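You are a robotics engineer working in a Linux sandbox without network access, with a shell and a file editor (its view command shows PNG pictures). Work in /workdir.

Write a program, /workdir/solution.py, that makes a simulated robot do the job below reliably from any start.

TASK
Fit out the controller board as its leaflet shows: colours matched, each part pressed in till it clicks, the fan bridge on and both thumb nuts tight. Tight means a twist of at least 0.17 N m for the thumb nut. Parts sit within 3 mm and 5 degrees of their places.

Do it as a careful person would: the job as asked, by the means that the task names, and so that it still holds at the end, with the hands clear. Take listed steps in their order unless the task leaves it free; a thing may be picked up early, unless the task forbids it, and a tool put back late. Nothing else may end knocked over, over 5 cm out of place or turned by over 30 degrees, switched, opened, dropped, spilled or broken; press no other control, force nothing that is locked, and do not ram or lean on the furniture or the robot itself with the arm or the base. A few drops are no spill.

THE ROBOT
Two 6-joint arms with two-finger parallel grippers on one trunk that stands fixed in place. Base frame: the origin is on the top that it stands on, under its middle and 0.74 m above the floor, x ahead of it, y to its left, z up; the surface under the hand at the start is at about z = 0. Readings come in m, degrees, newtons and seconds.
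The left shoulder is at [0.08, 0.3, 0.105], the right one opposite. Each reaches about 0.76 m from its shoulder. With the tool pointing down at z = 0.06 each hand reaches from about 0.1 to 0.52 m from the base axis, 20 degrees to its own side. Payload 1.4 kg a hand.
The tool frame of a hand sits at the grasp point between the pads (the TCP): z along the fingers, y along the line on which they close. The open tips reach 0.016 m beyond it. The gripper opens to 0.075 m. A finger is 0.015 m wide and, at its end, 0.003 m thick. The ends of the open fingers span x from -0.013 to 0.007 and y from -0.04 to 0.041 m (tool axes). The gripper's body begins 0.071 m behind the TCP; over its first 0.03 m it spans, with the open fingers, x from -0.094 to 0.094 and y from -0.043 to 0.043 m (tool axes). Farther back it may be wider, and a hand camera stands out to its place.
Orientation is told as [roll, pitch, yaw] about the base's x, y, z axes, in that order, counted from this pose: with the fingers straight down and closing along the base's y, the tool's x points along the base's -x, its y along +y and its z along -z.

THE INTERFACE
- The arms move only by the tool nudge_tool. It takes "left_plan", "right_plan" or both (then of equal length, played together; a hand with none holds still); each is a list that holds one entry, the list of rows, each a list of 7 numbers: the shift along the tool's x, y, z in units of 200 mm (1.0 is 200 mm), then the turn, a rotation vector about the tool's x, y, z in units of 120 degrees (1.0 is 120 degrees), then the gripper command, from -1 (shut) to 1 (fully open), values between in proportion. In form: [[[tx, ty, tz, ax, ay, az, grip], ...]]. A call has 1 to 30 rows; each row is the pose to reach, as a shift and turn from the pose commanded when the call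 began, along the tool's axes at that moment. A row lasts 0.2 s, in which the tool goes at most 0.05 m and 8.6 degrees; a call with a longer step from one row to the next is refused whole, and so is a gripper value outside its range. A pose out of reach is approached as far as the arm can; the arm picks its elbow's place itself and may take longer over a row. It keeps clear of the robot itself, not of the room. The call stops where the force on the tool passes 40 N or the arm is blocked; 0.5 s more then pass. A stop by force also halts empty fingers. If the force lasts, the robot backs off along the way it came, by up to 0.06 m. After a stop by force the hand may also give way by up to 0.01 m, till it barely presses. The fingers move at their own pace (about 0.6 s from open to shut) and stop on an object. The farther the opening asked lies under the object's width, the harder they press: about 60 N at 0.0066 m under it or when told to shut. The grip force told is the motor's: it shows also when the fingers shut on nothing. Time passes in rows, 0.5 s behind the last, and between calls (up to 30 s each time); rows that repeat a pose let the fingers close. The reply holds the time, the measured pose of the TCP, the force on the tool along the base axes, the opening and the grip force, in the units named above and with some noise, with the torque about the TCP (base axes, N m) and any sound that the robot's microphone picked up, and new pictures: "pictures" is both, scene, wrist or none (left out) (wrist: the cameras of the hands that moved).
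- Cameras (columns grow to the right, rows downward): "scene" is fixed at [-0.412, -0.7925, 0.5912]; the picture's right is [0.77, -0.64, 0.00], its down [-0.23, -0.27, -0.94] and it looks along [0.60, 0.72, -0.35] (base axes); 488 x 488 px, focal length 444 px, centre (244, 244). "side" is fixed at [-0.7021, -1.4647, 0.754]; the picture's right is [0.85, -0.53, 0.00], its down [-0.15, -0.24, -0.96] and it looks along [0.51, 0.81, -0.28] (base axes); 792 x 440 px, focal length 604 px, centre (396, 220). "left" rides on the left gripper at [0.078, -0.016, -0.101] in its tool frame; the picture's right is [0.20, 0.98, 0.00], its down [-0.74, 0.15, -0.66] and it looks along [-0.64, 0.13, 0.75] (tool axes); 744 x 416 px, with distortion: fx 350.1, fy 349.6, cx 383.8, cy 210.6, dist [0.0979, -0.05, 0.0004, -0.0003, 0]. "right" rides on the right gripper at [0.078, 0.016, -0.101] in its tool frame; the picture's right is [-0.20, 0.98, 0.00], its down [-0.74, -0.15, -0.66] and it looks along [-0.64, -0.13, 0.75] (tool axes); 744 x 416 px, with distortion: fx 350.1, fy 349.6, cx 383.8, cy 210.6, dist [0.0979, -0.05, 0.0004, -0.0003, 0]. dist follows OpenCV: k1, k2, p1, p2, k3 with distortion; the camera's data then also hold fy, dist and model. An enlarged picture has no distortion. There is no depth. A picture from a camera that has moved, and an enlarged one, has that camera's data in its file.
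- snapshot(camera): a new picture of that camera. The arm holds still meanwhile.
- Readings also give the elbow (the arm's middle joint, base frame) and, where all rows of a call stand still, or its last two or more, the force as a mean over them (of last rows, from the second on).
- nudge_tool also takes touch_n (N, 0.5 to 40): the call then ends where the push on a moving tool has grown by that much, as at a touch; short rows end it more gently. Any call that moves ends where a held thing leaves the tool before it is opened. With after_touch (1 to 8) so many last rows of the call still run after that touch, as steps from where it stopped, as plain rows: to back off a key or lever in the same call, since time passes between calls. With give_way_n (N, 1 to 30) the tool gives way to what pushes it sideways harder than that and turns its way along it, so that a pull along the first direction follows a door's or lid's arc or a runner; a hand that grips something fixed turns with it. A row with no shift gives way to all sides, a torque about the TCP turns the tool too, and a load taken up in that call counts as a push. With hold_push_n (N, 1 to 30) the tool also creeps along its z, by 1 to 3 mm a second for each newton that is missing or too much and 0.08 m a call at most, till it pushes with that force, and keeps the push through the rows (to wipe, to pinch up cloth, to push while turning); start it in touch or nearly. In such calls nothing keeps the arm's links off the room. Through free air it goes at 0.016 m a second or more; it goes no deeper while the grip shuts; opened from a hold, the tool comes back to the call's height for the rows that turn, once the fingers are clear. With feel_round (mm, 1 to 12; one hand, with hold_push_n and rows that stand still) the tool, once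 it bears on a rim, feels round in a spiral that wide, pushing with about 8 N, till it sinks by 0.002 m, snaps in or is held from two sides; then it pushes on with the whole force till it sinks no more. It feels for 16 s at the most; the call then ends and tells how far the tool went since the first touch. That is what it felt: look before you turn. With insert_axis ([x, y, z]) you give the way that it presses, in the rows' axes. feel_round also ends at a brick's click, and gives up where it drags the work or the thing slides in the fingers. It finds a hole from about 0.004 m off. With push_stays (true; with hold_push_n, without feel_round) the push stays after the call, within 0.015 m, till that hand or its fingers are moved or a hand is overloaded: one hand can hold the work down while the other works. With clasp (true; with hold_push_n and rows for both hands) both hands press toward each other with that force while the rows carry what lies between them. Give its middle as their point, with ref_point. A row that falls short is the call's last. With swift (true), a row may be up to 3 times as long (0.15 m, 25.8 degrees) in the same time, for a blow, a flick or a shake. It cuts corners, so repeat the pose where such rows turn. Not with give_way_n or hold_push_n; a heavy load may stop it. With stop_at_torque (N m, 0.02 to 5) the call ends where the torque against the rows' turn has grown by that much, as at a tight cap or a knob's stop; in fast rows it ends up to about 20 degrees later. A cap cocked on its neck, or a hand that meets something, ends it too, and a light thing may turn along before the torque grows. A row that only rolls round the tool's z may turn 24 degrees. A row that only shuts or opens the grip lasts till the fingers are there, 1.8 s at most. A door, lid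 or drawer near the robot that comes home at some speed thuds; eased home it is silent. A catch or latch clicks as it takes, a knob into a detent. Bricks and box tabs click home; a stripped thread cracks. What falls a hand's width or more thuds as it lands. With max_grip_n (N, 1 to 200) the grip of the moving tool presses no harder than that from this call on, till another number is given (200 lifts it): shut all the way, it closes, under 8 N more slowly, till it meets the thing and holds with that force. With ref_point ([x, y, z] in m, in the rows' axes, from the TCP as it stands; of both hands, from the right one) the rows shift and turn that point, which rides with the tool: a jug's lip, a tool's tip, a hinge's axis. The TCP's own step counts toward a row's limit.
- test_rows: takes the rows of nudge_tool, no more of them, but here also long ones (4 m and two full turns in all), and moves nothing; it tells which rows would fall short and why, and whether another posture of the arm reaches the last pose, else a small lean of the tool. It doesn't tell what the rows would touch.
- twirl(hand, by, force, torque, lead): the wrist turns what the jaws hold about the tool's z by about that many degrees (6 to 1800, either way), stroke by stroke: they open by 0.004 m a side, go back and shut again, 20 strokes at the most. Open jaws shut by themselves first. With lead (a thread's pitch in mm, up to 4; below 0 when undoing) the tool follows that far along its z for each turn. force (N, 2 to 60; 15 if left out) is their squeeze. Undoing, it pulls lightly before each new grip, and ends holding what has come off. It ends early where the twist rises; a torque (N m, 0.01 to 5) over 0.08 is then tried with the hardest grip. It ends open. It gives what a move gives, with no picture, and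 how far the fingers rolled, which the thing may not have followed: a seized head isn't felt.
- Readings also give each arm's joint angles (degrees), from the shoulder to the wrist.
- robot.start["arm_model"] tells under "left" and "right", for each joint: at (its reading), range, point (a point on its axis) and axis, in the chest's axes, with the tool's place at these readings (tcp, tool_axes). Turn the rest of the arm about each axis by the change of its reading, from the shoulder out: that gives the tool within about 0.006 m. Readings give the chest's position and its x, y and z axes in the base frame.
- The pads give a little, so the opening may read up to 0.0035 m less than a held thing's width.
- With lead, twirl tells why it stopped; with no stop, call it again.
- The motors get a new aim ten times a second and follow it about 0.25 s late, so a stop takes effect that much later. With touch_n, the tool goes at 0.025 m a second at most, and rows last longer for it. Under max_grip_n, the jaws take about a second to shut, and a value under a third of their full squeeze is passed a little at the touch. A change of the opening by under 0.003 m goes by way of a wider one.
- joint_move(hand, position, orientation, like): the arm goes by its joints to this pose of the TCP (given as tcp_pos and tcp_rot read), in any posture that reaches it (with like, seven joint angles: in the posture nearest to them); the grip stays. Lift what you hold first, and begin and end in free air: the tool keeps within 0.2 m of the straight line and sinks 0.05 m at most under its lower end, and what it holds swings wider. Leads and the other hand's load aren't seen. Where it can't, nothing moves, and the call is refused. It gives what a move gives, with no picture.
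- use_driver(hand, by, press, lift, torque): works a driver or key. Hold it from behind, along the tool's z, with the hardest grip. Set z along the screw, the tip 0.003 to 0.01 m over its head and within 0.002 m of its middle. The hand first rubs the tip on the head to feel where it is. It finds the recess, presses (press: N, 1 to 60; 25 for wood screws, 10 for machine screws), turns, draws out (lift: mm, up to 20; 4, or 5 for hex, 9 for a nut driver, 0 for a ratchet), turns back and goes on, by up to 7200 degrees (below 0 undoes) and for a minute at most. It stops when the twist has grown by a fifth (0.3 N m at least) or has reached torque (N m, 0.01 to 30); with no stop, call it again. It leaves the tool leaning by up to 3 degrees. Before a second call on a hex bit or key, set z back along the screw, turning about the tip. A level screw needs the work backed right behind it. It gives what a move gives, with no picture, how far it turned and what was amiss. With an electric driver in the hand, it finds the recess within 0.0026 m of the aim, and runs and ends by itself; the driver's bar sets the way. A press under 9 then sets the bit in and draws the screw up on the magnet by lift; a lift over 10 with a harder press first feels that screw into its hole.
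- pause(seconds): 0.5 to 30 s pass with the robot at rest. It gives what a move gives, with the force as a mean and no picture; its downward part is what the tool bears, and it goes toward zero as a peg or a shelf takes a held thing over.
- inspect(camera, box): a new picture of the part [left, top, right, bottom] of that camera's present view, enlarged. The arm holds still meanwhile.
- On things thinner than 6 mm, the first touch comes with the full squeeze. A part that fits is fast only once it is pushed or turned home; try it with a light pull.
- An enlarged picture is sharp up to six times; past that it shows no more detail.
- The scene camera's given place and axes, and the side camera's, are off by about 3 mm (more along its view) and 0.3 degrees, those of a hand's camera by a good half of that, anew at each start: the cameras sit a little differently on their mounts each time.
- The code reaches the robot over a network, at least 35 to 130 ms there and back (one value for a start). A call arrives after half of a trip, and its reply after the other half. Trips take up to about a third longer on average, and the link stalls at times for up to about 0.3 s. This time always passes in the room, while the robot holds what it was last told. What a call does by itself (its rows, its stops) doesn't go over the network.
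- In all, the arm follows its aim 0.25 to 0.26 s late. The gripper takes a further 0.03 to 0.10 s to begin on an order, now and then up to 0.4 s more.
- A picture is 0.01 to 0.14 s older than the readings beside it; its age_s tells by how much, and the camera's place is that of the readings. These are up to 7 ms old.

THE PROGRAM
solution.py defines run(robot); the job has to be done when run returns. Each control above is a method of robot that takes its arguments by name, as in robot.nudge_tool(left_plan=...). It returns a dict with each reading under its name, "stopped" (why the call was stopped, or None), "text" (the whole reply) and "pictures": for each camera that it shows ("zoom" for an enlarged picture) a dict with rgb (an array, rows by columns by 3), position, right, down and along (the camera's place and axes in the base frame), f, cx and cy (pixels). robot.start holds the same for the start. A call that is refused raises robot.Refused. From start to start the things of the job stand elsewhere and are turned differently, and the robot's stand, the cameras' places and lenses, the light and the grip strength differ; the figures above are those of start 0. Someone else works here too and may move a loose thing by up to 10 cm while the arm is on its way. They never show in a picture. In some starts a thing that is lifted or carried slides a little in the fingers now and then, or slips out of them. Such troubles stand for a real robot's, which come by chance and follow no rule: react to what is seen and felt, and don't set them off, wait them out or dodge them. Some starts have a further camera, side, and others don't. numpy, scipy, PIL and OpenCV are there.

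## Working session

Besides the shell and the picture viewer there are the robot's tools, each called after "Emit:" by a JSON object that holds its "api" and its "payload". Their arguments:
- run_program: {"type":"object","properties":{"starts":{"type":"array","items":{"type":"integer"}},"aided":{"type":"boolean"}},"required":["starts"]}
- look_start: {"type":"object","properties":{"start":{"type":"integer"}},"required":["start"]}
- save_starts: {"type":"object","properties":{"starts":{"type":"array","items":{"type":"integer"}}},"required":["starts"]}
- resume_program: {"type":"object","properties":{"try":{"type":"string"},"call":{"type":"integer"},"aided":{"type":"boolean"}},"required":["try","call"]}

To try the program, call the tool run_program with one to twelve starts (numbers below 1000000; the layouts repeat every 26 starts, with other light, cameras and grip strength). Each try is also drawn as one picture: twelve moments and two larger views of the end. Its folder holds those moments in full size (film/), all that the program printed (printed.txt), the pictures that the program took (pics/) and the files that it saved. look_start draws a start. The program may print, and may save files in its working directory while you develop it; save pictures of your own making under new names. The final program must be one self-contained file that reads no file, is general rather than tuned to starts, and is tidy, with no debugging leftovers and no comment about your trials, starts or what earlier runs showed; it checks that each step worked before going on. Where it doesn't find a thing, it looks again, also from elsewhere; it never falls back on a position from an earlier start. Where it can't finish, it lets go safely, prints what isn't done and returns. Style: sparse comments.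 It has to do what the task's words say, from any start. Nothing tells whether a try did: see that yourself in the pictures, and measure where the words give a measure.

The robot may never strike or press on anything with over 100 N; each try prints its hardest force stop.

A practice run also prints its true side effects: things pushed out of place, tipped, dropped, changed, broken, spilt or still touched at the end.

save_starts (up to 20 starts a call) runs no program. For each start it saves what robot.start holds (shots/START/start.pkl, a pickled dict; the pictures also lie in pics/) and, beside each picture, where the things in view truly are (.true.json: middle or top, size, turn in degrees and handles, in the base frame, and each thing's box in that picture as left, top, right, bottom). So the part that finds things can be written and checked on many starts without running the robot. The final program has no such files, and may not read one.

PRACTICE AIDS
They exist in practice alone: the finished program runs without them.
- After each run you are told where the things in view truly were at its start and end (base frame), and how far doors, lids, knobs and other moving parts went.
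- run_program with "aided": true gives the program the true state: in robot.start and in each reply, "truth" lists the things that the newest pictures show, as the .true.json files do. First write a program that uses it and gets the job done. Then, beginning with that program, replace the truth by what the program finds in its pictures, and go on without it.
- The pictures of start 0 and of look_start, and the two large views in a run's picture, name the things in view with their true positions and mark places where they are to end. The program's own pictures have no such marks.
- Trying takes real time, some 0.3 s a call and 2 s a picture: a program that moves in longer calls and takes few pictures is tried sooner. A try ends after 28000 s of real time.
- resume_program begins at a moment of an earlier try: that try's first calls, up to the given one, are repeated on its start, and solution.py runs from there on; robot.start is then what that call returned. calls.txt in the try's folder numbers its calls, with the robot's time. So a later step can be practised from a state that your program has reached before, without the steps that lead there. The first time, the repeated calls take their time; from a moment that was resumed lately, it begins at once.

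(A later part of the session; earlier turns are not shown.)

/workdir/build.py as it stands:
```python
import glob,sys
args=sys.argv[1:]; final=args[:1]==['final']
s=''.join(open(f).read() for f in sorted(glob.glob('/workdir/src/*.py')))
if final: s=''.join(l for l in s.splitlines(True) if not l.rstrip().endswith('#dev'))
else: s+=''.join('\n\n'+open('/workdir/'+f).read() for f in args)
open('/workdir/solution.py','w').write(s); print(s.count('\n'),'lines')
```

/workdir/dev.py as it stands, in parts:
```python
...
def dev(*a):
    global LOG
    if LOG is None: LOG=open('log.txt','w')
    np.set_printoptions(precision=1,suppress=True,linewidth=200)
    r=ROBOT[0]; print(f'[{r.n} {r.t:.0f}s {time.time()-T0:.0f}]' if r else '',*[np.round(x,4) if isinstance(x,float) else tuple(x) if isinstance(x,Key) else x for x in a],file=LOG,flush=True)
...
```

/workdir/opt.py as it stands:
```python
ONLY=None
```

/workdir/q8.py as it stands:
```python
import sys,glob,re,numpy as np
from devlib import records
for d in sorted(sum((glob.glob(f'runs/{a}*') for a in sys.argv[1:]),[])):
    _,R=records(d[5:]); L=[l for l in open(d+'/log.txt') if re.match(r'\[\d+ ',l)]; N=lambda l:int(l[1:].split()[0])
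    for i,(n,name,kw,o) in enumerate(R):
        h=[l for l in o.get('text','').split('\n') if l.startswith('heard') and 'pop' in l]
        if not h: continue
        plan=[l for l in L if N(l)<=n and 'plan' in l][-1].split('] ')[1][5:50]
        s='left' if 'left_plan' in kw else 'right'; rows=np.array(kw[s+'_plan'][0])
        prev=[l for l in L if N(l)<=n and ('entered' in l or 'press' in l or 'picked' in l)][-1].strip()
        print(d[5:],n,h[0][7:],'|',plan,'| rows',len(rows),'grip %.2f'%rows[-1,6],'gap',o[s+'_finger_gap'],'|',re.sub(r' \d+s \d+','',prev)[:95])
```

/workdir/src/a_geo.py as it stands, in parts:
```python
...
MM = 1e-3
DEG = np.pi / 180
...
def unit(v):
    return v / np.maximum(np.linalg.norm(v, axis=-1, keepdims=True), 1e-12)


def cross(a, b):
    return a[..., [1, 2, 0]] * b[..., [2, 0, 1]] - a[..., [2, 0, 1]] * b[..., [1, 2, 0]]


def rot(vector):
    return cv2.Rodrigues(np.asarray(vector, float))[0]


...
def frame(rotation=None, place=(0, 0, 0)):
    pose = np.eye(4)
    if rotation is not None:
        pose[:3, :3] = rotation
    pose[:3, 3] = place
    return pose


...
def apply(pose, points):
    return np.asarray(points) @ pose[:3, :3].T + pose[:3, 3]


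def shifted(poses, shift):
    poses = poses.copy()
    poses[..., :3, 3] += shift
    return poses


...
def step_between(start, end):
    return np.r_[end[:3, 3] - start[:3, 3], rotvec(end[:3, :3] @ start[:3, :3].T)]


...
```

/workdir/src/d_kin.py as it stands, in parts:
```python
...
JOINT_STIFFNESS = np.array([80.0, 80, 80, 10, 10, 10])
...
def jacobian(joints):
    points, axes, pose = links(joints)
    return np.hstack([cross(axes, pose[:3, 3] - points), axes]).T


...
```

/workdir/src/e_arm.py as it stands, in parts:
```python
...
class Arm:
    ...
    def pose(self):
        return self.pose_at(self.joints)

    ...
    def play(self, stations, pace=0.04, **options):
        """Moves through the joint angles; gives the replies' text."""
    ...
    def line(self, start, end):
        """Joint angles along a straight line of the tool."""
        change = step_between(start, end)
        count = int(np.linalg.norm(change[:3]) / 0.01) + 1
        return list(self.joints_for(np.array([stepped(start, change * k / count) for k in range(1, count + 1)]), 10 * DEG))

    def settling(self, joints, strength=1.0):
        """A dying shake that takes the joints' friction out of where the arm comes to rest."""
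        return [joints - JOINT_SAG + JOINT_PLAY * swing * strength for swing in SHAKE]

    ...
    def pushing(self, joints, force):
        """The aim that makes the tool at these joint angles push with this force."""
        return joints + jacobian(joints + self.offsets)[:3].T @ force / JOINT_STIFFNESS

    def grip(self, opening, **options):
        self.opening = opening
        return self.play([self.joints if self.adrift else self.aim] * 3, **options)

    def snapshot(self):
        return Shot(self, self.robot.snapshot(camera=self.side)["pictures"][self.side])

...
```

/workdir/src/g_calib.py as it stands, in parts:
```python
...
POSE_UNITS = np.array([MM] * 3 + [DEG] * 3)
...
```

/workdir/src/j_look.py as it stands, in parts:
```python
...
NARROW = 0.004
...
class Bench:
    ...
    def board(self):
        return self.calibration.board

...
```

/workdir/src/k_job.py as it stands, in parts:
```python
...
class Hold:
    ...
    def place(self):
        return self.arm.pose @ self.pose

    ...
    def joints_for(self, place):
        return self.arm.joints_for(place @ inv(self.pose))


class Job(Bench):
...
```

```bash
cd /workdir; grep CHECKPOINT runs/031_start54/log.txt | head -12; awk -F'[][ ]' '$2>=150 && $2<=170' runs/031_start54/log.txt | cut -c1-170; cat src/b_models.py
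```

```text
[79 133s 269] CHECKPOINT 0 call 79
[92 194s 300] CHECKPOINT 1 call 92
[105 224s 322] CHECKPOINT 2 call 105
[117 251s 343] CHECKPOINT 3 call 117
[133 285s 368] CHECKPOINT 4 call 133
[150 326s 395] CHECKPOINT 5 call 150
[166 362s 424] CHECKPOINT 6 call 166
[179 390s 448] CHECKPOINT 7 call 179
[191 415s 470] CHECKPOINT 8 call 191
[207 459s 502] CHECKPOINT 9 call 207
[221 490s 525] CHECKPOINT 10 call 221
[233 514s 545] CHECKPOINT 11 call 233
[150 326s 395] CHECKPOINT 5 call 150
[152 331s 398] plan blue heat sink right (0, 0, 1, 10, 0, 0) final True cost 0.9
[155 338s 402] examine 12 blue heat sink 0.99 0.9 [ 2.  -0.2  0.5  0.   0.  -6.9]
[158 345s 406] picked [ 0.5  1.  -0.7] gap 0.0126 w 0.014
[161 352s 415] sight 13 0.86 343 0.95 881 inhand [ 1.6 -0.2 -0.5  0.1  0.2 -0. ] host [-1.1 -0.2  1.4 -0.1  0.3  0. ]
[162 357s 421] entered [ 0.5  0.3 -0.2 -0.1 -0.1  0.1] [1.1, 0.3, 2.2] False
[163 358s 422]   press 9 [ 2.8  0.1 -2.6] [3.2, 1.4, 8.9] ['heard: snap']
[166 362s 424] CHECKPOINT 6 call 166
[166 362s 425] plan yellow heat sink right (0, 0, 1, -10, 0, 0) final True cost 0.3
[168 368s 430] examine 14 yellow heat sink 1.0 0.92 [ 2.6  3.2 -0.3  0.  -0.1 -0.5]
[170 373s 434] picked [0.6 0.1 0.5] gap 0.013 w 0.014


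# ---------------------------------------------------------------- the kit and the gripper

PCB_TOP = 12.0
FOOT = 8.0
RIM = 6.9
STANDOFF = 38.2
STUD = 10.3
DRIVER_COLOURS = ("red", "blue", "yellow", "purple")
FUSE_COLOURS = ("red", "blue", "yellow")
COLUMNS = (-69, -23, 23, 69)
FUSE_COLUMNS = (38, 66, 94)
STUD_PLACES = ((-102, 44), (102, 44))


class Kind:
    """A kind of part. Its grips are boxes (width, depth, z0, z1, x) in mm that the jaws may take."""

    def __init__(self, name, colour, pieces, grips, symmetry=1, spacing=1.0):
        self.name, self.colour, self.symmetry = name, COLOUR[colour], symmetry
        self.shape = Shape(pieces, spacing)
        self.grips = np.array(grips, float) * MM
        self.turns = np.array([frame(rot(Z * 2 * np.pi * k / symmetry)) for k in range(symmetry)])
        self.rests = self._rests()

    def _rests(self):
        """The poses in which the part can lie on the table, the upright one first."""
        corners = self.shape.corners
        weight = np.average(self.shape.centres, 0, [np.ptp(piece.corners, axis=0).prod() for piece in self.shape.pieces])
        rests = [np.eye(4)]
        for plane in ConvexHull(corners).equations:
            rest = frame(Rotation.align_vectors(-Z, plane[:3])[0].as_matrix(), -plane[3] * Z)
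            placed = apply(rest, corners) / MM
            base = cv2.convexHull(np.float32(placed[placed[:, 2] < 0.3, :2]))
            steady = cv2.pointPolygonTest(base, tuple(apply(rest, weight)[:2] / MM), True) > 1.2
            if steady and all(rest[2, :3] @ (other @ turn)[2, :3] < 0.97 for other in rests for turn in self.turns):
                rests.append(rest)
        return rests


def driver(colour):
    top = 17.9
    return Kind(f"{colour} driver module", colour, [
        keyed_foot(18, 28, FOOT, 4.2, "black"), box(23, 33, FOOT, top, colour, bevel=0.6),
        *socket(19.2, 19.2, top, top + 3.9, colour, y=5, wall=2.25, lead=1.0),
        box(10.3, 10.3, top, top + 0.1, "pale", y=5), disc(6.5, top, top + 1.3, "pale", y=-11.1),
    ], [(23, 33, 10, top, 0)])


def heat_sink(colour):
    fins = [box(1.15, 14, 4.6, 17, colour, x=3.21 * k) for k in range(-2, 3)]
    return Kind(f"{colour} heat sink", colour, [box(14, 14, 0, 4.6, colour, bevel=0.3)] + fins,
                [(14, 14, 6.7, 17, 0)], symmetry=2)


def fuse(colour):
    label = box(6, 10, 28.7, 28.75, "wood", traced=False)
    return Kind(f"{colour} fuse", colour, [box(6, 24, 0, 8.7, "pale"), box(9, 28.8, 8.7, 28.7, colour, bevel=0.6), label],
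                [(9, 28.8, 13, 28.7, 0)], symmetry=2)


DRIVERS = [driver(colour) for colour in DRIVER_COLOURS]
HEAT_SINKS = [heat_sink(colour) for colour in DRIVER_COLOURS]
FUSES = [fuse(colour) for colour in FUSE_COLOURS]
TERMINAL = Kind("terminal block", "green", [
    keyed_foot(20, 11, FOOT, 3.5, "green"), box(22.8, 13.9, FOOT, 20.8, "green", bevel=0.4),
    *(disc(3.7, 20.8, 21, "pale", 5.12 * (k - 1.5), 1.6, sides=8) for k in range(4)),
    *(box(3, 0.2, 10.4, 15.2, "black", 5.12 * (k - 1.5), -6.98) for k in range(4)),
], [(22.8, 13.9, 10, 20.8, 0)], spacing=0.8)
PROCESSOR = Kind("processor module", "teal", [
    keyed_foot(46, 16, FOOT, 4, "black"), box(52, 22.2, FOOT, 16.6, "teal", bevel=0.6),
    box(22, 16, 16.6, 19.2, "pale", x=5, bevel=0.3), box(7.3, 9.2, 16.6, 19.5, "pale", x=-22.5, bevel=0.5),
], [(52, 22.2, 9.7, 16.6, 0)])
RELAY = Kind("relay", "orange", [
    keyed_foot(22, 22, FOOT, 4, "black"), box(26, 26, FOOT, 31.7, "orange", bevel=0.6),
    disc(4, 31.7, 31.9, "black", 8.2, 8.2, sides=8),
], [(26, 26, 15, 31.7, 0)])
BRIDGE = Kind("fan bridge", "black", [box(222, 40, 0, 2.4, "pale")] + [piece for side in (-1, 1) for piece in (
    box(39.7, 39.7, 2.4, 14, "black", 46 * side, bevel=0.6), disc(16.2, 14, 14.3, "pale", 46 * side, sides=16),
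    disc(7, 2.4, 2.45, "black", 102 * side))],
    [(39.7, 39.7, 5, 14, 46 * side) for side in (-1, 1)], symmetry=2, spacing=2.0)
NUT = Kind("thumb nut", "steel", [
    disc(24.5, 0, 12.3, "wood", sides=24, traced=False), disc(24.2, 12.3, 12.4, "steel", sides=24),
    disc(6.8, 12.4, 12.45, "black", traced=False),
], [(24.5, 24.5, 3.5, 12.4, 0)], symmetry=24)
BRIDGE.rests = BRIDGE.rests[:1]
KINDS = DRIVERS + HEAT_SINKS + [TERMINAL, PROCESSOR, RELAY] + FUSES + [BRIDGE, NUT]


def board_pieces():
    """The empty board: x to the right, y to the back, the origin on top of its middle."""
    pieces = [box(231.7, 151.6, -PCB_TOP, -3, "black"), box(224, 144, -3, 0, "pcb")]
    for x, colour in zip(COLUMNS, DRIVER_COLOURS):
        pieces += [box(31.2, 41.4, 0, 0.05, colour, x, 44), *socket(23.8, 33.8, 0, RIM, "black", x, 44),
                   *socket(25.8, 16.8, 0, RIM, "green", x, -52)]
    for x, colour in zip(FUSE_COLUMNS, FUSE_COLOURS):
        pieces += [box(19.2, 36.3, 0, 0.05, colour, x, -8), *socket(11.8, 29.8, 0, RIM, "black", x, -8)]
    pieces += socket(51.8, 21.8, 0, RIM, "black", -66, -8) + socket(27.8, 27.8, 0, RIM, "pale", -4, -8)
    for x, y in STUD_PLACES:
        pieces += [disc(10.8, 0, STANDOFF, "yellow", x, y), disc(6, STANDOFF, STANDOFF + STUD, "pale", x, y),
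                   disc(8, 0, 7.6, "black", x, -56), disc(6.4, 7.6, 7.7, "pale", x, -56),
                   box(22, 23.6, -PCB_TOP, 2 - PCB_TOP, "pale", 127 * np.sign(x)),
                   disc(9, 2 - PCB_TOP, 5 - PCB_TOP, "pale", 127 * np.sign(x), traced=False)]
    return pieces


def finger_pieces(side, sections, **options):
    """Sections are (z, least x, thickness, set-back of the inner face); side is +1 or -1."""
    rings = [[(x, side * y, z) for x, y in ((6.1, back), (6.1, thick), (least, back / 2), (least, back / 2 + 1))]
             for z, least, thick, back in sections]
    return [Piece(a + b, "finger", **options) for a, b in zip(rings, rings[1:])]


FINGER_ENDS = ((14.6, -5.6, 2.9, 0), (-9.6, -25.4, 7, 1.4), (-27.2, -42.2, 13.7, 2.9))
FINGER_ROOTS = ((-27.2, -43, 14, 2), (-42, -70, 22, 0), (-52, -98, 27, 0), (-70, -98, 27, 0))
BOARD = Kind("controller board", "pcb", board_pieces(), [], spacing=2.5)
FINGERS = {side: Shape(finger_pieces(side, FINGER_ENDS) + finger_pieces(side, FINGER_ROOTS, traced=False), 1.5)
           for side in (-1, 1)}
PALM = Shape([box(104, 86, -90, -64, "finger", x=-46), disc(60, -200, -90, "finger", x=-44, sides=8)], 6)
ARM_FOOT = Shape([box(76, 204, 0, 20, "finger"), disc(80, 20, 70, "finger")], 50)
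MAST = np.array([-0.03, 0.0, 0.0])
CAMERA_CASE = Shape([box(34, 80, -128, -93, "finger", x=86)], 6)
```

```bash
cd /workdir && cat > x5.py <<'E'
RESUME='031_start54/ck05.pkl'; ONLY=[5,8,14]
_release=Job.release
def heard(text): return ' '.join(l[7:] for l in text.split('\n') if l.startswith('heard'))
def probe(job,hold):
    arm=hold.arm; j0=arm.joints; p0=arm.pose; R=p0[:3,:3]
    across=unit(R[:,1]*[1,1,0]); along=cross(across,Z); O=0*Z
    lever_=hold.place[:3,3]-p0[:3,3]
    def go(f,m):
        t=arm.play([j0+jacobian(j0+arm.offsets).T@np.r_[f,m]/JOINT_STIFFNESS]*2)
        return heard(t),(step_between(p0,arm.pose)/POSE_UNITS),arm.reply[arm.side+'_ft_force'],arm.reply[arm.side+'_wrist_torque']
    dev('PROBE',hold.part.kind.name,'lever',lever_/MM,'along',along,'rest',*go(O,O))
    for name,f,m,levels in [('down',-Z,O,(5,10,15,20)),('across',across,O,(2,4,6,8,11,14)),('-along',-along,O,(2,4,6,8,11,14)),('roll',O,along,(.05,.1,.15,.2,.3,.4)),('yaw',O,Z,(.05,.1,.15,.2,.3,.4)),('pull',Z,O,(2,4,6,8,10,13,16,20))]:
        for level in levels:
            r=go(f*level,m*level)
            if r[0] or level==levels[-1] or name=='pull': dev(' ',name,level,*r)
            if 'pop' in r[0] and name!='down': break
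        r=go(O,O); dev('   back',*r)
        for force in (4,9,15):
            r=go(-Z*force,O)
            if r[0]: dev('   press',force,*r)
            if 'snap' in r[0]: break
        r=go(O,O)
        if r[0]: dev('   back',*r)
def release(s):
    if s.hold and s.hold.part not in s.parts:
        with contextlib.suppress(Halted): probe(s,s.hold)
    _release(s)
Job.release=release
E
python build.py dev.py x5.py
```

```text
2056 lines
```

Emit:
{"api": "resume_program", "payload": {"try": "031_start54", "call": 150}}

```text
start 54: the program ran to its end; ended at 635 s after 242 calls; force stops 0; side effects: none; picture: runs/032_start54/film.png
truly, at the start (base frame, m): fan bridge middle [0.466, -0.027, 0.007], turned -89.0 degrees; red driver module middle [0.175, -0.002, 0.011], turned -17.0 degrees; red heat sink middle [0.413, 0.105, 0.009], turned -54.0 degrees; blue driver module middle [0.212, 0.091, 0.011], turned -121.0 degrees; blue heat sink middle [0.349, 0.121, 0.009], turned 37.0 degrees; yellow driver module middle [0.204, -0.061, 0.011], turned -26.0 degrees; yellow heat sink middle [0.312, 0.09, 0.009], turned -166.0 degrees; purple driver module middle [0.387, 0.175, 0.011], turned -99.0 degrees; purple heat sink middle [0.154, -0.112, 0.009], turned -73.0 degrees; terminal block middle [0.413, -0.179, 0.011], turned -69.0 degrees; terminal block middle [0.107, -0.12, 0.011], turned 111.0 degrees; terminal block middle [0.398, -0.288, 0.011], turned 37.0 degrees; processor module middle [0.41, 0.049, 0.01], turned -103.0 degrees; relay middle [0.447, 0.175, 0.016], turned -144.0 degrees; red fuse middle [0.221, -0.379, 0.015], turned -113.0 degrees; blue fuse middle [0.284, -0.277, 0.015], turned -13.0 degrees
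truly, at the end (base frame, m): fan bridge middle [0.466, -0.027, 0.007], turned -89.0 degrees; red driver module middle [0.367, -0.031, 0.023], turned -90.0 degrees; red heat sink middle [0.372, -0.031, 0.039], turned -90.0 degrees; blue driver module middle [0.367, -0.078, 0.026], turned -90.0 degrees; blue heat sink middle [0.372, -0.084, 0.041], turned 90.0 degrees; yellow driver module middle [0.367, -0.123, 0.023], turned -90.0 degrees; yellow heat sink middle [0.312, 0.09, 0.009], turned -166.0 degrees; purple driver module middle [0.367, -0.169, 0.023], turned -90.0 degrees; purple heat sink middle [0.154, -0.112, 0.009], turned -73.0 degrees; terminal block middle [0.231, -0.212, 0.011], turned -105.0 degrees; terminal block middle [0.271, -0.031, 0.023], turned -90.0 degrees; terminal block middle [0.398, -0.288, 0.011], turned 37.0 degrees; processor module middle [0.41, 0.049, 0.01], turned -103.0 degrees; relay middle [0.447, 0.175, 0.016], turned -144.0 degrees; red fuse middle [0.32, -0.135, 0.034], turned -90.0 degrees; blue fuse middle [0.284, -0.277, 0.015], turned -13.0 degrees
```

```bash
cd /workdir && cut -d']' -f2- runs/032*/log.txt | cut -c1-170
```

```text
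 CHECKPOINT 5 call 150
 plan blue heat sink right (0, 0, 1, 10, 0, 0) final True cost 0.9
 examine 1 blue heat sink 1.0 0.91 [ 1.5  0.2  0.5  0.  -0.  -6.8]
 picked [0.4 0.2 1.6] gap 0.0131 w 0.014
 sight 2 0.8 326 0.96 870 inhand [ 0.8 -0.3 -0.8  0.1  0.  -0.5] host [-0.6 -0.5  1.9 -0.   0.3 -0. ]
 entered [ 0.7  0.4 -0.1  0.1 -0.1  0.1] [0.9, 0.2, 0.7] False
   press 9 [ 2.4 -0.4 -3.8] [-5.4, -4.3, 6.3] ['heard: snap']
 PROBE blue heat sink lever [ -2.   -0.3 -23.8] along [ 1. -0.  0.] rest  [-1.7  0.3  1.8  0.1  0.3  0.1] [-3.8, -2.7, -0.2] [0.0, 0.02, 0.03]
   down 10 pop [ 0.3  0.4 -0.5 -0.1 -0.   0.1] [-4.8, -2.6, 7.6] [-0.02, 0.04, 0.01]
   down 20  [ 0.9  0.5 -2.2 -0.2 -0.   0.1] [0.0, 0.4, 19.8] [-0.16, 0.21, 0.08]
    back  [-1.8  0.   2.3  0.1  0.5 -0. ] [-1.5, -0.9, -0.2] [0.0, 0.06, 0.04]
   across 14  [-0.7  6.6  1.9  1.   0.  -0.1] [0.5, -11.7, 0.8] [-0.35, 0.0, 0.08]
    back  [-1.3  0.1  2.2 -0.1  0.5  0.2] [-0.2, 0.1, 0.2] [-0.02, 0.04, 0.01]
   -along 14  [-5.4  3.2  2.5  0.3  1.1  0.5] [12.8, 0.8, 3.0] [-0.22, -0.22, -0.03]
    back  [-1.5  0.6  3.7 -0.1  0.4  0.1] [-3.6, -1.3, -0.4] [-0.03, -0.01, -0.02]
   roll 0.4  [-0.5  1.5  1.9  0.7  0.4  0.3] [1.7, 0.7, 1.3] [-0.1, 0.04, -0.01]
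    back  [-1.4  0.5  2.   0.3  0.5  0. ] [-2.7, -2.0, 0.1] [0.03, 0.0, 0.04]
   yaw 0.4  [-1.8  0.7  1.9  0.3  0.3  1.8] [-2.0, -0.8, 0.5] [-0.02, 0.03, -0.01]
    back  [-1.1  0.6  2.1  0.2  0.3  0.4] [1.4, 1.6, 0.4] [0.06, 0.02, 0.03]
   pull 2  [-1.1  0.   4.5  0.1  0.4 -0. ] [7.4, 4.0, 1.3] [-0.09, 0.03, -0.01]
   pull 4  [-2.1  0.5  4.3  0.2  0.5  0.1] [2.8, 0.9, -1.3] [-0.03, -0.05, 0.01]
   pull 6  [-2.2  0.6  6.5  0.4  0.4  0. ] [1.5, -0.4, -2.3] [-0.02, -0.12, 0.04]
   pull 8  [-7.7 -0.7 13.3  0.2  1.3  0. ] [1.4, 0.6, -1.3] [-0.03, -0.08, 0.01]
   pull 10  [-11.2  -0.3  19.3   0.8   2.2  -0.3] [-0.2, -0.2, -1.9] [0.0, -0.05, 0.01]
   pull 13  [-14.4   0.   27.4   1.    2.6  -0.3] [-0.3, -0.1, -1.9] [-0.01, -0.08, 0.0]
   pull 16  [-18.3  -0.2  35.6   1.8   3.3  -0.5] [2.6, 1.0, -0.3] [-0.04, -0.03, -0.04]
   pull 20  [-20.1   1.7  44.3   2.5   2.9  -0.5] [-4.1, -2.4, -3.4] [0.04, -0.2, 0.02]
    back  [ 1.7  1.8  8.6  0.8 -0.6 -0.1] [-0.4, -0.5, 3.1] [0.0, -0.03, 0.02]
 CHECKPOINT 8 call 234
 plan terminal block right (0, 0, -1, 10, 0, 0) final True cost 0.1
 examine 3 terminal block 0.95 0.85 [ 1.   3.3 -0.4 -0.   0.   0.9]
 picked [0.8 1.5 0.7] gap 0.0221 w 0.0228
 sight 4 0.9 350 0.9 561 inhand [-0.3 -0.3  0.  -0.  -0.1 -0.1] host [-0.8 -0.   1.3  0.1  0.1 -0.1]
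 entered [ 2.1  2.1  4.5  0.3 -0.3 -0.2] [0.9, 0.3, 3.0] False
   press 9 [ 2.6 -0.1 -2. ] [-1.7, -2.3, 5.3] ['heard: snap']
 PROBE terminal block lever [  0.4  -0.6 -27.7] along [ 1. -0.  0.] rest  [-1.6 -0.2  1.  -0.   0.4  0.1] [-3.8, -3.5, -0.7] [0.12, -0.01, -0.02]
   down 20  [ 0.2 -0.  -2.  -0.2 -0.   0.1] [-0.8, 0.0, 19.9] [-0.13, 0.03, 0.01]
    back  [-1.6 -0.2  1.3  0.1  0.4  0.1] [-1.3, -1.7, 0.1] [0.18, 0.04, -0.07]
   across 14  [-0.6  4.3  0.8  0.8 -0.1 -0.1] [-1.6, -13.1, -0.9] [0.03, -0.16, 0.04]
    back  [-2.   0.1  1.4 -0.   0.6  0.2] [-0.2, -0.6, -0.2] [0.14, -0.04, -0.02]
   -along 14  [-6.7  2.6  2.2  0.3  1.4  0.6] [11.0, -0.2, 0.2] [0.28, -0.32, -0.01]
    back  [-1.8 -0.1  1.3  0.1  0.5  0.2] [-0.3, -1.3, -0.3] [0.07, -0.06, 0.03]
   roll 0.4  [-1.1  1.2  1.   0.3  0.5  0.3] [-0.5, -1.7, 0.5] [0.04, -0.09, -0.09]
    back  [-1.7  0.2  1.3 -0.   0.6  0.2] [-1.4, -1.5, 0.1] [0.1, -0.04, 0.04]
   yaw 0.2 pop [-2.2  0.4  1.2  0.1  0.6  0.8] [0.4, -0.8, 1.7] [-0.02, 0.07, -0.04]
    back snap [-1.8  0.   1.3  0.1  0.7  0.5] [-0.8, -1.4, -1.0] [0.16, -0.02, 0.05]
   pull 2  [-2.3  0.3  1.7  0.1  0.7  0.4] [0.1, 0.0, -0.8] [0.16, -0.03, 0.04]
   pull 4  [-2.4  0.2  2.1  0.1  0.8  0.3] [0.9, -0.3, -3.8] [0.25, -0.01, -0.02]
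   pull 6  [-2.5  0.3  2.3  0.1  0.8  0.3] [-2.4, -2.3, -5.8] [0.33, -0.06, -0.01]
   pull 8 pop [-6.1  0.2  9.8  0.3  1.8  0.2] [-0.2, 0.3, -3.1] [0.01, -0.07, 0.03]
    back  [-1.6  0.7  6.   0.4  0.6  0.2] [2.7, 2.5, 3.6] [-0.03, 0.08, -0.01]
    press 4 snap [-0.3 -0.2  0.3 -0.   0.4  0.2] [-1.6, -0.6, 3.6] [0.0, -0.07, 0.05]
 CHECKPOINT 14 call 309
 plan red fuse right (0, 1, 1, 0, 0, 0) final True cost 0.1
 examine 5 red fuse 0.86 0.77 [-1.9 -0.8  0.   0.  -0.   0.9]
 picked [ 0.9  1.4 -0.8] gap 0.028 w 0.0288
 sight 6 0.87 147 0.87 1167 inhand [-0.2  0.5  0.8  0.1 -0.7  0.1] host [ 0.6  0.3 -0.1  0.1 -0.1  0. ]
 entered [ 0.4  0.8  5.2 -0.  -0.1 -0. ] [0.4, 1.0, 5.1] False
   press 9 [-0.1  1.2  3.6] [-2.2, -1.0, 6.8] []
   press 19 [-0.6  1.5 -2.3] [0.7, 0.6, 13.9] ['heard: snap']
 PROBE red fuse lever [ -0.9  -1.5 -29.5] along [ 0.  1. -0.] rest  [ 0.6 -1.1  1.6 -0.3 -0.2 -0.1] [-1.4, -1.2, 0.5] [0.01, -0.1, 0.01]
   down 20  [ 0.   0.6 -0.8 -0.  -0.   0. ] [-1.6, -0.3, 18.6] [-0.16, 0.0, -0.01]
    back  [ 0.5 -0.8  1.5 -0.3 -0.2  0. ] [-1.1, -0.6, 1.0] [0.03, -0.02, 0.0]
   across 14  [-4.9  1.7  1.4  0.   1.   0.1] [12.4, 2.5, 2.2] [-0.07, -0.28, 0.0]
    back  [ 0.9 -1.2  1.8 -0.2 -0.1 -0.2] [-1.9, 0.2, 0.8] [-0.02, -0.1, 0.01]
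   -along 14  [-1.1 -5.6  2.  -1.2  0.4 -0.2] [-0.3, 10.8, 1.7] [0.22, 0.03, -0.06]
    back  [ 0.3 -0.6  1.8 -0.3 -0.1 -0.1] [-2.6, -2.2, 0.3] [0.07, -0.08, 0.03]
   roll 0.4  [-1.1 -0.3  1.7 -0.3  0.3  0. ] [-1.5, -3.1, 0.5] [0.07, -0.17, -0.03]
    back  [ 0.2 -0.1  1.7 -0.3 -0.1  0. ] [-0.2, -0.6, 1.2] [0.04, -0.04, 0.0]
   yaw 0.4  [ 0.5  0.2  2.1 -0.4  0.1  1.4] [0.1, 0.4, 1.9] [0.02, -0.06, -0.15]
    back  [ 0.9 -0.7  2.1 -0.4  0.   0.6] [-0.5, 0.5, 1.2] [-0.05, -0.06, 0.11]
   pull 2  [ 0.8 -1.   2.3 -0.5 -0.1  0.4] [1.8, 2.2, 0.0] [-0.06, -0.04, -0.01]
   pull 4  [ 0.4 -1.   2.4 -0.6 -0.   0.4] [-0.8, -1.3, -2.2] [0.06, -0.1, 0.1]
   pull 6  [ 0.3 -0.7  2.8 -0.6 -0.1  0.4] [-0.2, -0.6, -3.5] [0.09, -0.01, 0.1]
   pull 8  [ 0.5 -1.9  3.1 -0.7 -0.   0.3] [-2.0, -1.9, -6.9] [0.05, -0.14, 0.09]
   pull 10  [ 0.6 -2.   3.4 -0.7 -0.1  0.2] [-0.7, -0.5, -6.9] [0.08, -0.1, 0.07]
   pull 13  [ 0.3 -2.3  3.7 -0.8 -0.   0.2] [-1.5, -1.9, -10.0] [0.08, -0.11, 0.05]
   pull 16  [ 0.  -1.7  4.5 -0.8 -0.1  0.2] [1.3, 1.0, -9.7] [0.14, -0.05, 0.07]
   pull 20 pop [ 6.1 -5.6 27.5 -0.8 -3.5  0. ] [-0.3, -0.1, -3.0] [0.03, 0.03, 0.03]
    back  [ 4.7  3.3  8.1  0.6 -1.6  0.1] [0.6, 0.5, 5.6] [0.03, 0.06, 0.04]
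 CHECKPOINT 15 call 390
 END 174 MB 8 cpu s
```

```bash
cd /workdir; head -c 900 $(ls shots/*/pics/*right.true.json | head -1); echo; cat src/i_plan.py
```

```text
{"time_s": 0.0, "things": [{"name": "fan bridge", "centre": [0.482, -0.095, 0.007], "size": [0.222, 0.04, 0.014], "yaw": -80.0, "tilt": 0, "foot_top_z": [0.0, 0.014], "box": [529, 82, 773, 200]}, {"name": "red driver module", "centre": [0.343, 0.108, 0.011], "size": [0.023, 0.033, 0.022], "yaw": 56.0, "tilt": 0, "foot_top_z": [0.0, 0.022]}, {"name": "red heat sink", "centre": [0.132, -0.008, 0.009], "size": [0.014, 0.014, 0.017], "yaw": 78.0, "tilt": 0, "foot_top_z": [0.0, 0.017]}, {"name": "blue driver module", "centre": [0.181, -0.225, 0.011], "size": [0.023, 0.033, 0.022], "yaw": 56.0, "tilt": 0, "foot_top_z": [0.0, 0.022]}, {"name": "blue heat sink", "centre": [0.113, 0.11, 0.009], "size": [0.014, 0.014, 0.017], "yaw": -151.0, "tilt": 0, "foot_top_z": [0.0, 0.017]}, {"name": "yellow driver module", "centre": [0.498, 0.196, 0.011], "size": [0.023, 0.033, 0.022], "yaw": 128.0, "tilt": 


# ---------------------------------------------------------------- planning grasps and ways

HOVER = 0.025
SLACK = 0.010
PINCH = 0.007
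REGRASP = 3.0
PAD = np.array([[x, 0, z] for z in np.arange(15.25, 0, -1.5) for x in np.arange(5.5, -5 - 0.82 * (15 - z), -1.5)]) * MM
TIPS = np.array([[7, 0, 16], [-5, 0, 16], [-18, 0, 0]]) * MM
HEELS = np.array([[-98, 0, -52], [103, 0, -93]]) * MM
FINGER_BALLS = np.array([[-5, -5, -5, 15], [-10, -3, -16, 17], [-42, 10, -45, 13], [-80, 13, -70, 15], [-7, 9, -64, 18]])
BODY_BALLS = np.array([[82, -20, -102, 14], [-17, 15, -87, 26], [-17, -15, -87, 26], [-57, 0, -85, 35], [-44, 0, -150, 35]])
BALLS = np.vstack([FINGER_BALLS, FINGER_BALLS * [1, -1, 1, 1], BODY_BALLS]) * MM
BALL_SIDES = np.repeat([1, -1, 0], 5)
ROOMY = 0.02
Key = namedtuple("Key", "grip axis sign lean skew inset", defaults=(0, 0))
Grasp = namedtuple("Grasp", "key tool width opening cost landing rest")
Move = namedtuple("Move", "cost arm grasp source target final")


def hand_points():
    """Points on the gripper: each with the finger that it follows, and whether it lies near the tips."""
    rows = [np.c_[points, np.full(len(points), side), np.full(len(points), fine)]
            for side in FINGERS for fine, points in ((1, Shape(finger_pieces(side, FINGER_ENDS)).skin(3.5)),
                                                     (0, Shape(finger_pieces(side, FINGER_ROOTS)).skin(11)))]
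    rows += [np.pad(shape.skin(15), ((0, 0), (0, 2))) for shape in (PALM, CAMERA_CASE)]
    rows = np.float32(np.vstack(rows))
    rows[:, 2] += (rows[:, 2] > 0.014) * 0.0014
    return rows[:, :3], rows[:, 3], rows[:, 4] > 0


HAND, HAND_SIDES, HAND_FINE = hand_points()


def hand_at(tools, openings, which=slice(None)):
    spread = np.float32(np.multiply.outer(openings / 2 * np.ones(len(tools)), HAND_SIDES[which]))
    tools = np.float32(tools)
    return HAND[which] @ tools[:, :3, :3].transpose(0, 2, 1) + tools[:, None, :3, 3] + spread[..., None] * tools[:, None, :3, 1]


def lying(kind, turn):
    """The pose of a kind turned like this, with its lowest point on the table and its middle over the origin."""
    return frame(turn, -np.r_[(turn @ kind.shape.centre)[:2], (kind.shape.corners @ turn[2]).min()])


@functools.cache
def grasp_on(kind, grip, axis, sign, lean, tilts=(0, 0), lift=0):
    """The best grasp at this lean in the part's frame, for a part tilted so when taken and when set down."""
    width, depth, low, high, x = kind.grips[grip]
    closing, across = sign * np.eye(3)[axis], np.eye(3)[1 - axis]
    along = rot(closing * lean * DEG) @ -Z
    turn = np.c_[cross(closing, along), closing, along]
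    bottom = low if not any(tilts) else 0 if kind in (*HEAT_SINKS, NUT) else FOOT * MM
    middle, half = np.array([x, 0, (bottom + high) / 2]), np.array([width, depth, high - bottom]) / 2
    steps = np.array(list(itertools.product(np.arange(-15, 15.1, 1), np.arange(-15, 15.1, 0.5)))) * MM
    origins = middle - turn @ PAD.mean(0) + steps @ [across, Z]
    floors = [lying(kind, rot(closing * tilt * DEG)) for tilt in tilts]
    for floor, (points, least) in itertools.product(floors, ((TIPS, 1.3 * MM if any(tilts) else low + lift * MM), (HEELS, 4 * MM))):
        origins = origins[apply(floor, origins[:, None] + points @ turn.T)[..., 2].min(1) > least - 1e-6]
    pads = origins[:, None] + PAD @ turn.T - middle
    touching = (np.abs(pads) <= half).all(2)
    area = touching.sum(1) * 1.5 ** 2
    aside = np.abs((touching * (pads @ across)).sum(1)) / np.maximum(touching.sum(1), 1)
    costs = np.abs(area - 130) / 130 + np.maximum(60 - area, 0) / 15 + aside / (4 * MM) + 0.04 * lift + 99 * (area < 28)
    if costs.min(initial=99) < 99:
        return Grasp(Key(grip, axis, sign, lean), frame(turn, origins[costs.argmin()]), 2 * half[axis], 2 * half[axis] + SLACK,
                     costs.min(), floors[1], lying(kind, rot(closing * 90 * round(tilts[1] / 90) * DEG)))


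def flips(pose):
    """How many quarter turns the part is from upright."""
    return 1 - round(pose[2, 2])


def upright_grasps(kind):
    choices = itertools.product(range(len(kind.grips)), (0, 1), (1, -1), range(-40, 31, 10), [(0, 0)], (0, 2.5))
    return list(filter(None, (grasp_on(kind, *choice) for choice in choices)))


def pinch_on(kind, axis, sign, lean, skew, inset):
    """A fingertip grasp on the part's top, with one finger lower than the other by the skew."""
    width, depth, _, high, x = kind.grips[0]
    span, sine, cosine = (width, depth)[axis], abs(np.sin(skew * DEG)), np.cos(skew * DEG)
    drop = (PINCH + span * sine) / cosine
    gap = span * cosine + drop * sine
    closing = sign * np.eye(3)[axis]
    along = rot(closing * lean * DEG) @ -Z
    turn = rot(cross(closing, Z) * skew * DEG) @ np.c_[cross(closing, along), closing, along]
    tips = [x, 0, high - drop] + np.sign(skew) * (turn[:, 1] * gap - closing * span) / 2 + unit(along * [1, 1, 0]) * inset * MM
    topples, level = span < 0.015 and high > 0.025, lying(kind, np.eye(3))
    return Grasp(Key(0, axis, sign, lean, skew, inset), frame(turn, tips - turn[:, 2] * 0.016), span, gap + SLACK,
                 1.2 - inset / 10 + abs(skew) / 20 * (4 if topples else 1), level, level)


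def pinches(kind):
    """The grasps that keep the hand's body farthest from things; they serve only to move a part."""
    choices = itertools.product((0, 1), (1, -1), range(-45, 36, 10), range(-30, 31, 10), (3, -1))
    return [pinch_on(kind, *choice) for choice in choices]


def headroom(kind, pose, tool):
    """How far the tool must rise for its fingers to be clear above the part."""
    return max(HOVER, apply(pose, kind.shape.corners)[:, 2].max() - apply(tool, TIPS)[:, 2].min() + 0.014)


def righting_grasps(kind, pose):
    """The grasps that turn a tipped part a quarter turn toward upright, or only move it."""
    found = []
    for axis, sign in itertools.product((0, 1), (1, -1)):
        closing = sign * np.eye(3)[axis]
        if abs(pose[2, :3] @ closing) < 0.45:
            tilt = -5 * round(np.arctan2(cross(Z, pose[2, :3]) @ closing, pose[2, 2]) / (5 * DEG))
            foot = kind.shape.pieces[0].corners[:, 1 - axis].max()
            spare = min(5 * round(np.arctan2(foot, kind.shape.centre[2]) / (11 * DEG)), 15)
            ends = [(tilt, spare * np.sign(tilt))] if abs(tilt) < 125 else [(side * abs(tilt), side * 100) for side in (-1, 1)]
            found += [grasp_on(kind, 0, axis, sign, lean - start, (start, int(end))) for start, end in ends
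                      for lean in range(-45, 41, 5) if -56 < lean - start + end < 46]
            found += [grasp_on(kind, 0, axis, sign, lean - tilt, (tilt, tilt)) for lean in range(-40, 31, 10)]
    return list(filter(None, found))


def body_clearance(arm, joints, openings):
    """How much nearer to itself the robot would let the hand come."""
    def from_line(start, end):
        along, offsets = (end - start)[..., None, :], points - start[..., None, :]
        share = np.clip((offsets * along).sum(-1) / (along ** 2).sum(-1), 0, 1)
        return np.linalg.norm(offsets - share[..., None] * along, axis=2)

    pivots, _, tools = links(joints)
    sides = np.multiply.outer(openings / 2 * np.ones(len(tools)), BALL_SIDES)[..., None] * Y
    points = (BALLS[:, :3] * [1, arm.sign, 1] + sides) @ tools[:, :3, :3].transpose(0, 2, 1) + tools[:, None, :3, 3]
    mast, other = MAST - arm.foot[:3, 3], -0.6 * arm.sign * Y
    rooms = [from_line(pivots[:, 1], pivots[:, 2]) - 0.047, from_line(mast, mast + Z) - 0.075, from_line(other, other + Z) - 0.075]
    rooms += [np.linalg.norm(np.maximum(np.abs(points - foot) - [0.012, 0.079, 0.053], 0), axis=2) - 0.028 for foot in (0, other)]
    return (np.min(rooms, 0) - BALLS[:, 3]).min(1)


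class Ground:
    """The heights of everything on the table, widened by several margins."""

    def __init__(self, clutter, bodies):
        known = body_heights(bodies)
        sure, most = np.maximum(known, np.minimum(clutter, 0.015 + clutter / 2)), np.maximum(known, clutter)
        self.sure = np.array([sure, widened(sure, 1), widened(sure, 3)])
        self.most = np.array([widened(most, 3), widened(most, 6)])

    def costs(self, arm, tools, openings, hover=HOVER):
        """What speaks against each tool pose, come to from above; infinite where it is out of reach."""
        shape, tools = tools.shape[:-2], tools.reshape(-1, 4, 4)
        openings, costs = np.broadcast_to(openings, shape).ravel(), np.full(len(tools), np.inf)
        steep = np.flatnonzero(tools[:, 2, 2] < -0.5)
        joints = arm.joints_for(np.array([tools[steep], shifted(tools[steep], Z * hover)]))
        margins = np.minimum(joints - JOINT_RANGE[0], JOINT_RANGE[1] - joints).min(0)
        margins[:, 2] = np.minimum(margins[:, 2], (joints[..., 2].min(0) - 22 * DEG) / 2)
        margins = margins.min(1)
        usable = np.flatnonzero(margins > 3 * DEG)
        for batch in np.array_split(usable, len(usable) // 500 + 1) if len(usable) else ():
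            points = hand_at(tools[steep[batch]], openings[steep[batch]])
            cells, heights, coarse = map_cells(points), points[..., 2], np.int8(~HAND_FINE)
            hit, graze, near = (np.maximum(depth, 0).max(1) / MM for depth in (
                self.sure[(coarse, *cells)] - heights, self.sure[(coarse + 1, *cells)] - heights + 0.5 * MM,
                self.most[(coarse, *cells)] - heights + 5 * MM * coarse))
            crowding = np.maximum(ROOMY - body_clearance(arm, joints[0, batch], openings[steep[batch]]), 0) / ROOMY
            costs[steep[batch]] = (
                np.minimum(hit, 2) * 4 + np.minimum(hit, 30) * 0.5 + np.minimum(graze, 6) * 0.5 + np.minimum(near, 25) * 0.05
                + 4 * crowding ** 3 + np.maximum(1 - margins[batch] / (12 * DEG), 0) + 2 * (1 + tools[steep[batch], 2, 2])
                + np.where((heights.min(1) < 0.5 * MM) | (crowding > 1.3), np.inf, 0))
        return costs.reshape(shape)

    def clearings(self, kind, start, end, count):
        """Level frames on free spots of the table along the way, in all turns, with a cost for each spot."""
        spots = level_grid(np.array([0.12, -0.54, 0]), 0.01, (40, 109)).reshape(-1, 3)
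        room = ndimage.distance_transform_edt(self.most[0] == 0)[map_cells(spots)] * CELL - 0.4 * kind.shape.radius
        reach = np.hypot(spots[:, 0] - 0.06, np.abs(spots[:, 1]) - 0.3)
        costs = (sum(np.linalg.norm(spots[:, :2] - pose[:2, 3], axis=1) for pose in (start, end)) * 2
                 + 12 * np.maximum(0.06 - room, 0) + 8 * np.maximum(np.abs(reach - 0.32) - 0.1, 0))
        costs[room < min(0.6 * kind.shape.radius + 0.008, 0.02)] = np.inf
        frames, found = [], []
        while len(frames) < count and np.isfinite(costs.min()):
            spot = spots[costs.argmin()]
            frames.append([frame(rot(Z * yaw * DEG), spot) for yaw in range(0, 360, 20)])
            found.append(costs.min())
            costs[np.linalg.norm(spots - spot, axis=1) < 0.055] = np.inf
        return np.reshape(frames, (-1, 18, 4, 4)), np.array(found)[:, None] - min(found, default=0)

    def landing_costs(self, arm, kind, places, tool, opening):
        """What speaks against setting a part, held with this tool pose in its frame, down at each place."""
        points = kind.shape.skin(12) @ np.swapaxes(places[..., :3, :3], -1, -2) + places[..., None, :3, 3]
        return self.costs(arm, places @ tool, opening) + np.where(self.most[(0, *map_cells(points))].max(-1) > 0, np.inf, 0)

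    def plan(self, arms, kind, pose, goal, banned):
        """The first moves of the ways to bring a part to its goal, by way of the table if need be; the cheapest first."""
        def rated(grasps, poses):
            tools, openings = np.array([grasp.tool for grasp in grasps]), np.array([grasp.opening for grasp in grasps])
            return [(arm, grasp, costs) for arm in arms
                    for grasp, costs in zip(grasps, self.costs(arm, poses @ tools[:, None], openings[:, None]))]

        def picks(grasps):
            found = [Move(costs.min() + grasp.cost, arm, grasp, sources[costs.argmin()], None, False)
                     for arm, grasp, costs in rated(grasps, sources)]
            return [move._replace(cost=np.inf) if (move.arm, move.grasp.key) in banned else move for move in found]

        def cheapest(moves, count):
            return sorted((move for move in moves if np.isfinite(move.cost)), key=lambda move: move.cost)[:count]

        sources, goals, plain = pose @ kind.turns if upright(pose) else pose[None], goal @ kind.turns, upright_grasps(kind)
        puts = []
        for arm, grasp, costs in rated(plain, goals):
            if kind is NUT:
                strokes = np.cumprod([np.roll(costs, k) < 6 for k in range(1, 13)], 0).sum(0)
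                costs = costs + (6 / (strokes + 0.5) if grasp.key.lean == 0 else np.inf)
            puts.append(Move(costs.min() + (min(grasp.key.lean, 0) / 30) ** 2, arm, grasp, None, goals[costs.argmin()], True))
        firsts = picks(plain if upright(pose) else righting_grasps(kind, pose) or plain)
        moves = cheapest([put._replace(cost=pick.cost + put.cost, source=pick.source)
                          for pick, put in zip(firsts, puts) if upright(pose)], 12)
        if moves and moves[0].cost < REGRASP + 1:
            return moves
        if upright(pose) and min(move.cost for move in firsts) > 2:
            firsts += picks(pinches(kind))
        lasts = []
        for arm in arms:
            ranked = cheapest([put._replace(cost=put.cost + put.grasp.cost) for put in puts if put.arm is arm], 64)
            lasts += ranked[:4] + ranked[4::6]
        spots, detours = self.clearings(kind, pose, goal, 24)
        onward = {}
        for left in range(3 if len(spots) else 0):
            for move in cheapest([move for move in firsts if flips(move.grasp.rest) == left], 24):
                rest, places = move.grasp.rest, spots @ move.grasp.landing
                key = tuple(rest[2].round(3))
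                if key not in onward:
                    nexts = [Move(2 * REGRASP * left + grasp.cost, arm, grasp, None, None, False)
                             for grasp in righting_grasps(kind, rest) if flips(grasp.rest) < left for arm in arms] if left else lasts
                    onward[key] = functools.reduce(np.minimum, (
                        then.cost + self.costs(then.arm, spots @ rest @ then.grasp.tool, then.grasp.opening) for then in nexts), np.inf)
                costs = self.landing_costs(move.arm, kind, places, move.grasp.tool, move.grasp.opening) + detours + onward[key]
                moves.append(move._replace(cost=move.cost + costs.min() + REGRASP, target=places.reshape(-1, 4, 4)[costs.argmin()]))
        return cheapest(moves, 30)

    def route(self, arm, start, end, opening, load=np.zeros((0, 3))):
        """Joint angles that lead from start to end, lifted over what is in the way."""
        def along(stations):
            return np.vstack([np.linspace(a, b, int(np.abs(b - a).max() / (5 * DEG)) + 2) for a, b in zip(stations, stations[1:])])

        def turned(joints, limit):
            return np.r_[arm.sign * max(arm.sign * joints[0], -limit * DEG), UNFOLDED, joints[5]]

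        def room_on(path):
            room = body_clearance(arm, path, opening)
            return min(room.min() + 0.002, ROOMY, room[0], room[-1])

        ways = [[]] + [[turned(start, limit), turned(end, limit)] for limit in (140, 60, 30)]
        ways += [[np.r_[way[0][0], start[1:]], *way, np.r_[way[1][0], end[1:]]] for way in ways[2:]]
        path = max((along([start, *way, end]) for way in ways), key=room_on)
        lifts = np.arange(0, 0.125, 0.015)
        raised = arm.joints_for(np.array([shifted(arm.pose_at(path), Z * lift) for lift in lifts]), 20 * DEG)
        raised = np.clip(raised, JOINT_RANGE[0] + DEG, JOINT_RANGE[1] - DEG)
        raised[0] = path
        tools = arm.pose_at(raised.reshape(-1, 6))
        points = np.hstack([hand_at(tools, opening, slice(None, None, 2)), load @ tools[:, :3, :3].transpose(0, 2, 1) + tools[:, None, :3, 3]])
        room = (points[..., 2] - self.most[(1, *map_cells(points))]).min(1).reshape(len(lifts), -1)
        spare = np.minimum(body_clearance(arm, raised.reshape(-1, 6), opening), ROOMY).reshape(len(lifts), -1)
        highest = np.cumprod(spare > spare[0] - 0.004, 0).sum(0) - 1
        levels = np.minimum(ndimage.maximum_filter1d(np.minimum(room, 0.012).argmax(0), 5), highest)
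        rise, sink = raised[1:levels[0] + 1, 0], raised[levels[-1]::-1, -1]
        return [*rise, *rise[-1:], *raised[levels, np.arange(len(path))][1:], *sink]

    def outlooks(self, arm, point, distances):
        """Joint angles from which the camera sees the point clear of the fingers, with their costs; nearer is better."""
        turns = [rot(Z * yaw * DEG) @ DOWN @ rot(Y * lean * DEG) for yaw in range(0, 360, 20) for lean in range(-50, 31, 10)]
        tools = np.array([frame(turn, point - turn @ [0.01, 0, distance]) for turn in turns for distance in distances])
        costs = self.costs(arm, shifted(tools, -0.02 * Z), 0.03) + 0.6 * (np.arange(len(tools)) % len(distances))
        order = np.argsort(costs)[:np.count_nonzero(costs < 3.5)]
        return arm.joints_for(tools[order]), costs[order]
```

```bash
cd /workdir && cat > x6.py <<'E'
RESUME='031_start54/ck05.pkl'; ONLY=[5,6,7]
_release=Job.release
def heard(text): return ' '.join(l[7:] for l in text.split('\n') if l.startswith('heard'))
def tr(arm,colour):
    o=arm.robot.snapshot(camera=arm.side); T=o.get('truth'); T=T['things'] if isinstance(T,dict) else T
    return heard(o['text']),[(t['name'].split()[1][0],t['centre'],t['yaw'],t['tilt']) for t in T if t['name'].startswith(colour) and 'fuse' not in t['name']]
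def poke(job,arm,seat,colour,forces):
    top=apply(job.board@seat.pose,[0,0,seat.kind.shape.corners[:,2].max()])
    R=arm.pose[:3,:3]; tool=frame(R,top-R@[0,0,0.0155]); arm.grip(NARROW)
    arm.play(arm.settling(arm.joints_for(shifted(tool,Z*.006))))
    t=arm.play([arm.pushing(arm.joints_for(tool),-2*Z)]*2); dev('  touch',heard(t),step_between(tool,arm.pose)/POSE_UNITS,*tr(arm,colour)); j=arm.joints
    for f in forces:
        t=arm.play([arm.pushing(j,-f*Z)]*2); dev('  poke',f,heard(t),step_between(tool,arm.pose)/POSE_UNITS,arm.reply[arm.side+'_ft_force'],*tr(arm,colour))
    t=arm.play([j]+arm.line(tool,shifted(tool,Z*.025))); dev('  lifted',heard(t),*tr(arm,colour))
def release(s):
    hold=s.hold
    if not hold or hold.part in s.parts: return _release(s)
    arm=hold.arm; colour=hold.part.kind.name.split()[0]; seat=s.filled[-1]
    dev('HELD',*tr(arm,colour)); j0=arm.joints; p0=arm.pose; base=hold.place[:3,3]
    dev('  rest',heard(arm.play([j0]*2)),*tr(arm,colour))
    axis={'blue':X,'yellow':Y,'purple':Z}[colour]
    for a in (.5,1,1.5,2,3,4,5,7):
        t=arm.play([arm.joints_for(shifted(frame(rot(axis*a*DEG))@shifted(p0,-base),base))]*2)
        dev('  turn',axis,a,heard(t),step_between(p0,arm.pose)/POSE_UNITS,arm.reply[arm.side+'_wrist_torque'],*tr(arm,colour))
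        if 'pop' in t: break
    dev('  back',heard(arm.play([j0]*2)),*tr(arm,colour))
    _release(s); dev('  released',heard(arm.reply['text']),*tr(arm,colour))
    poke(s,arm,seat,colour,(6,10,15,20,26))
Job.release=release
E
python build.py dev.py x6.py
```

```text
2057 lines
```

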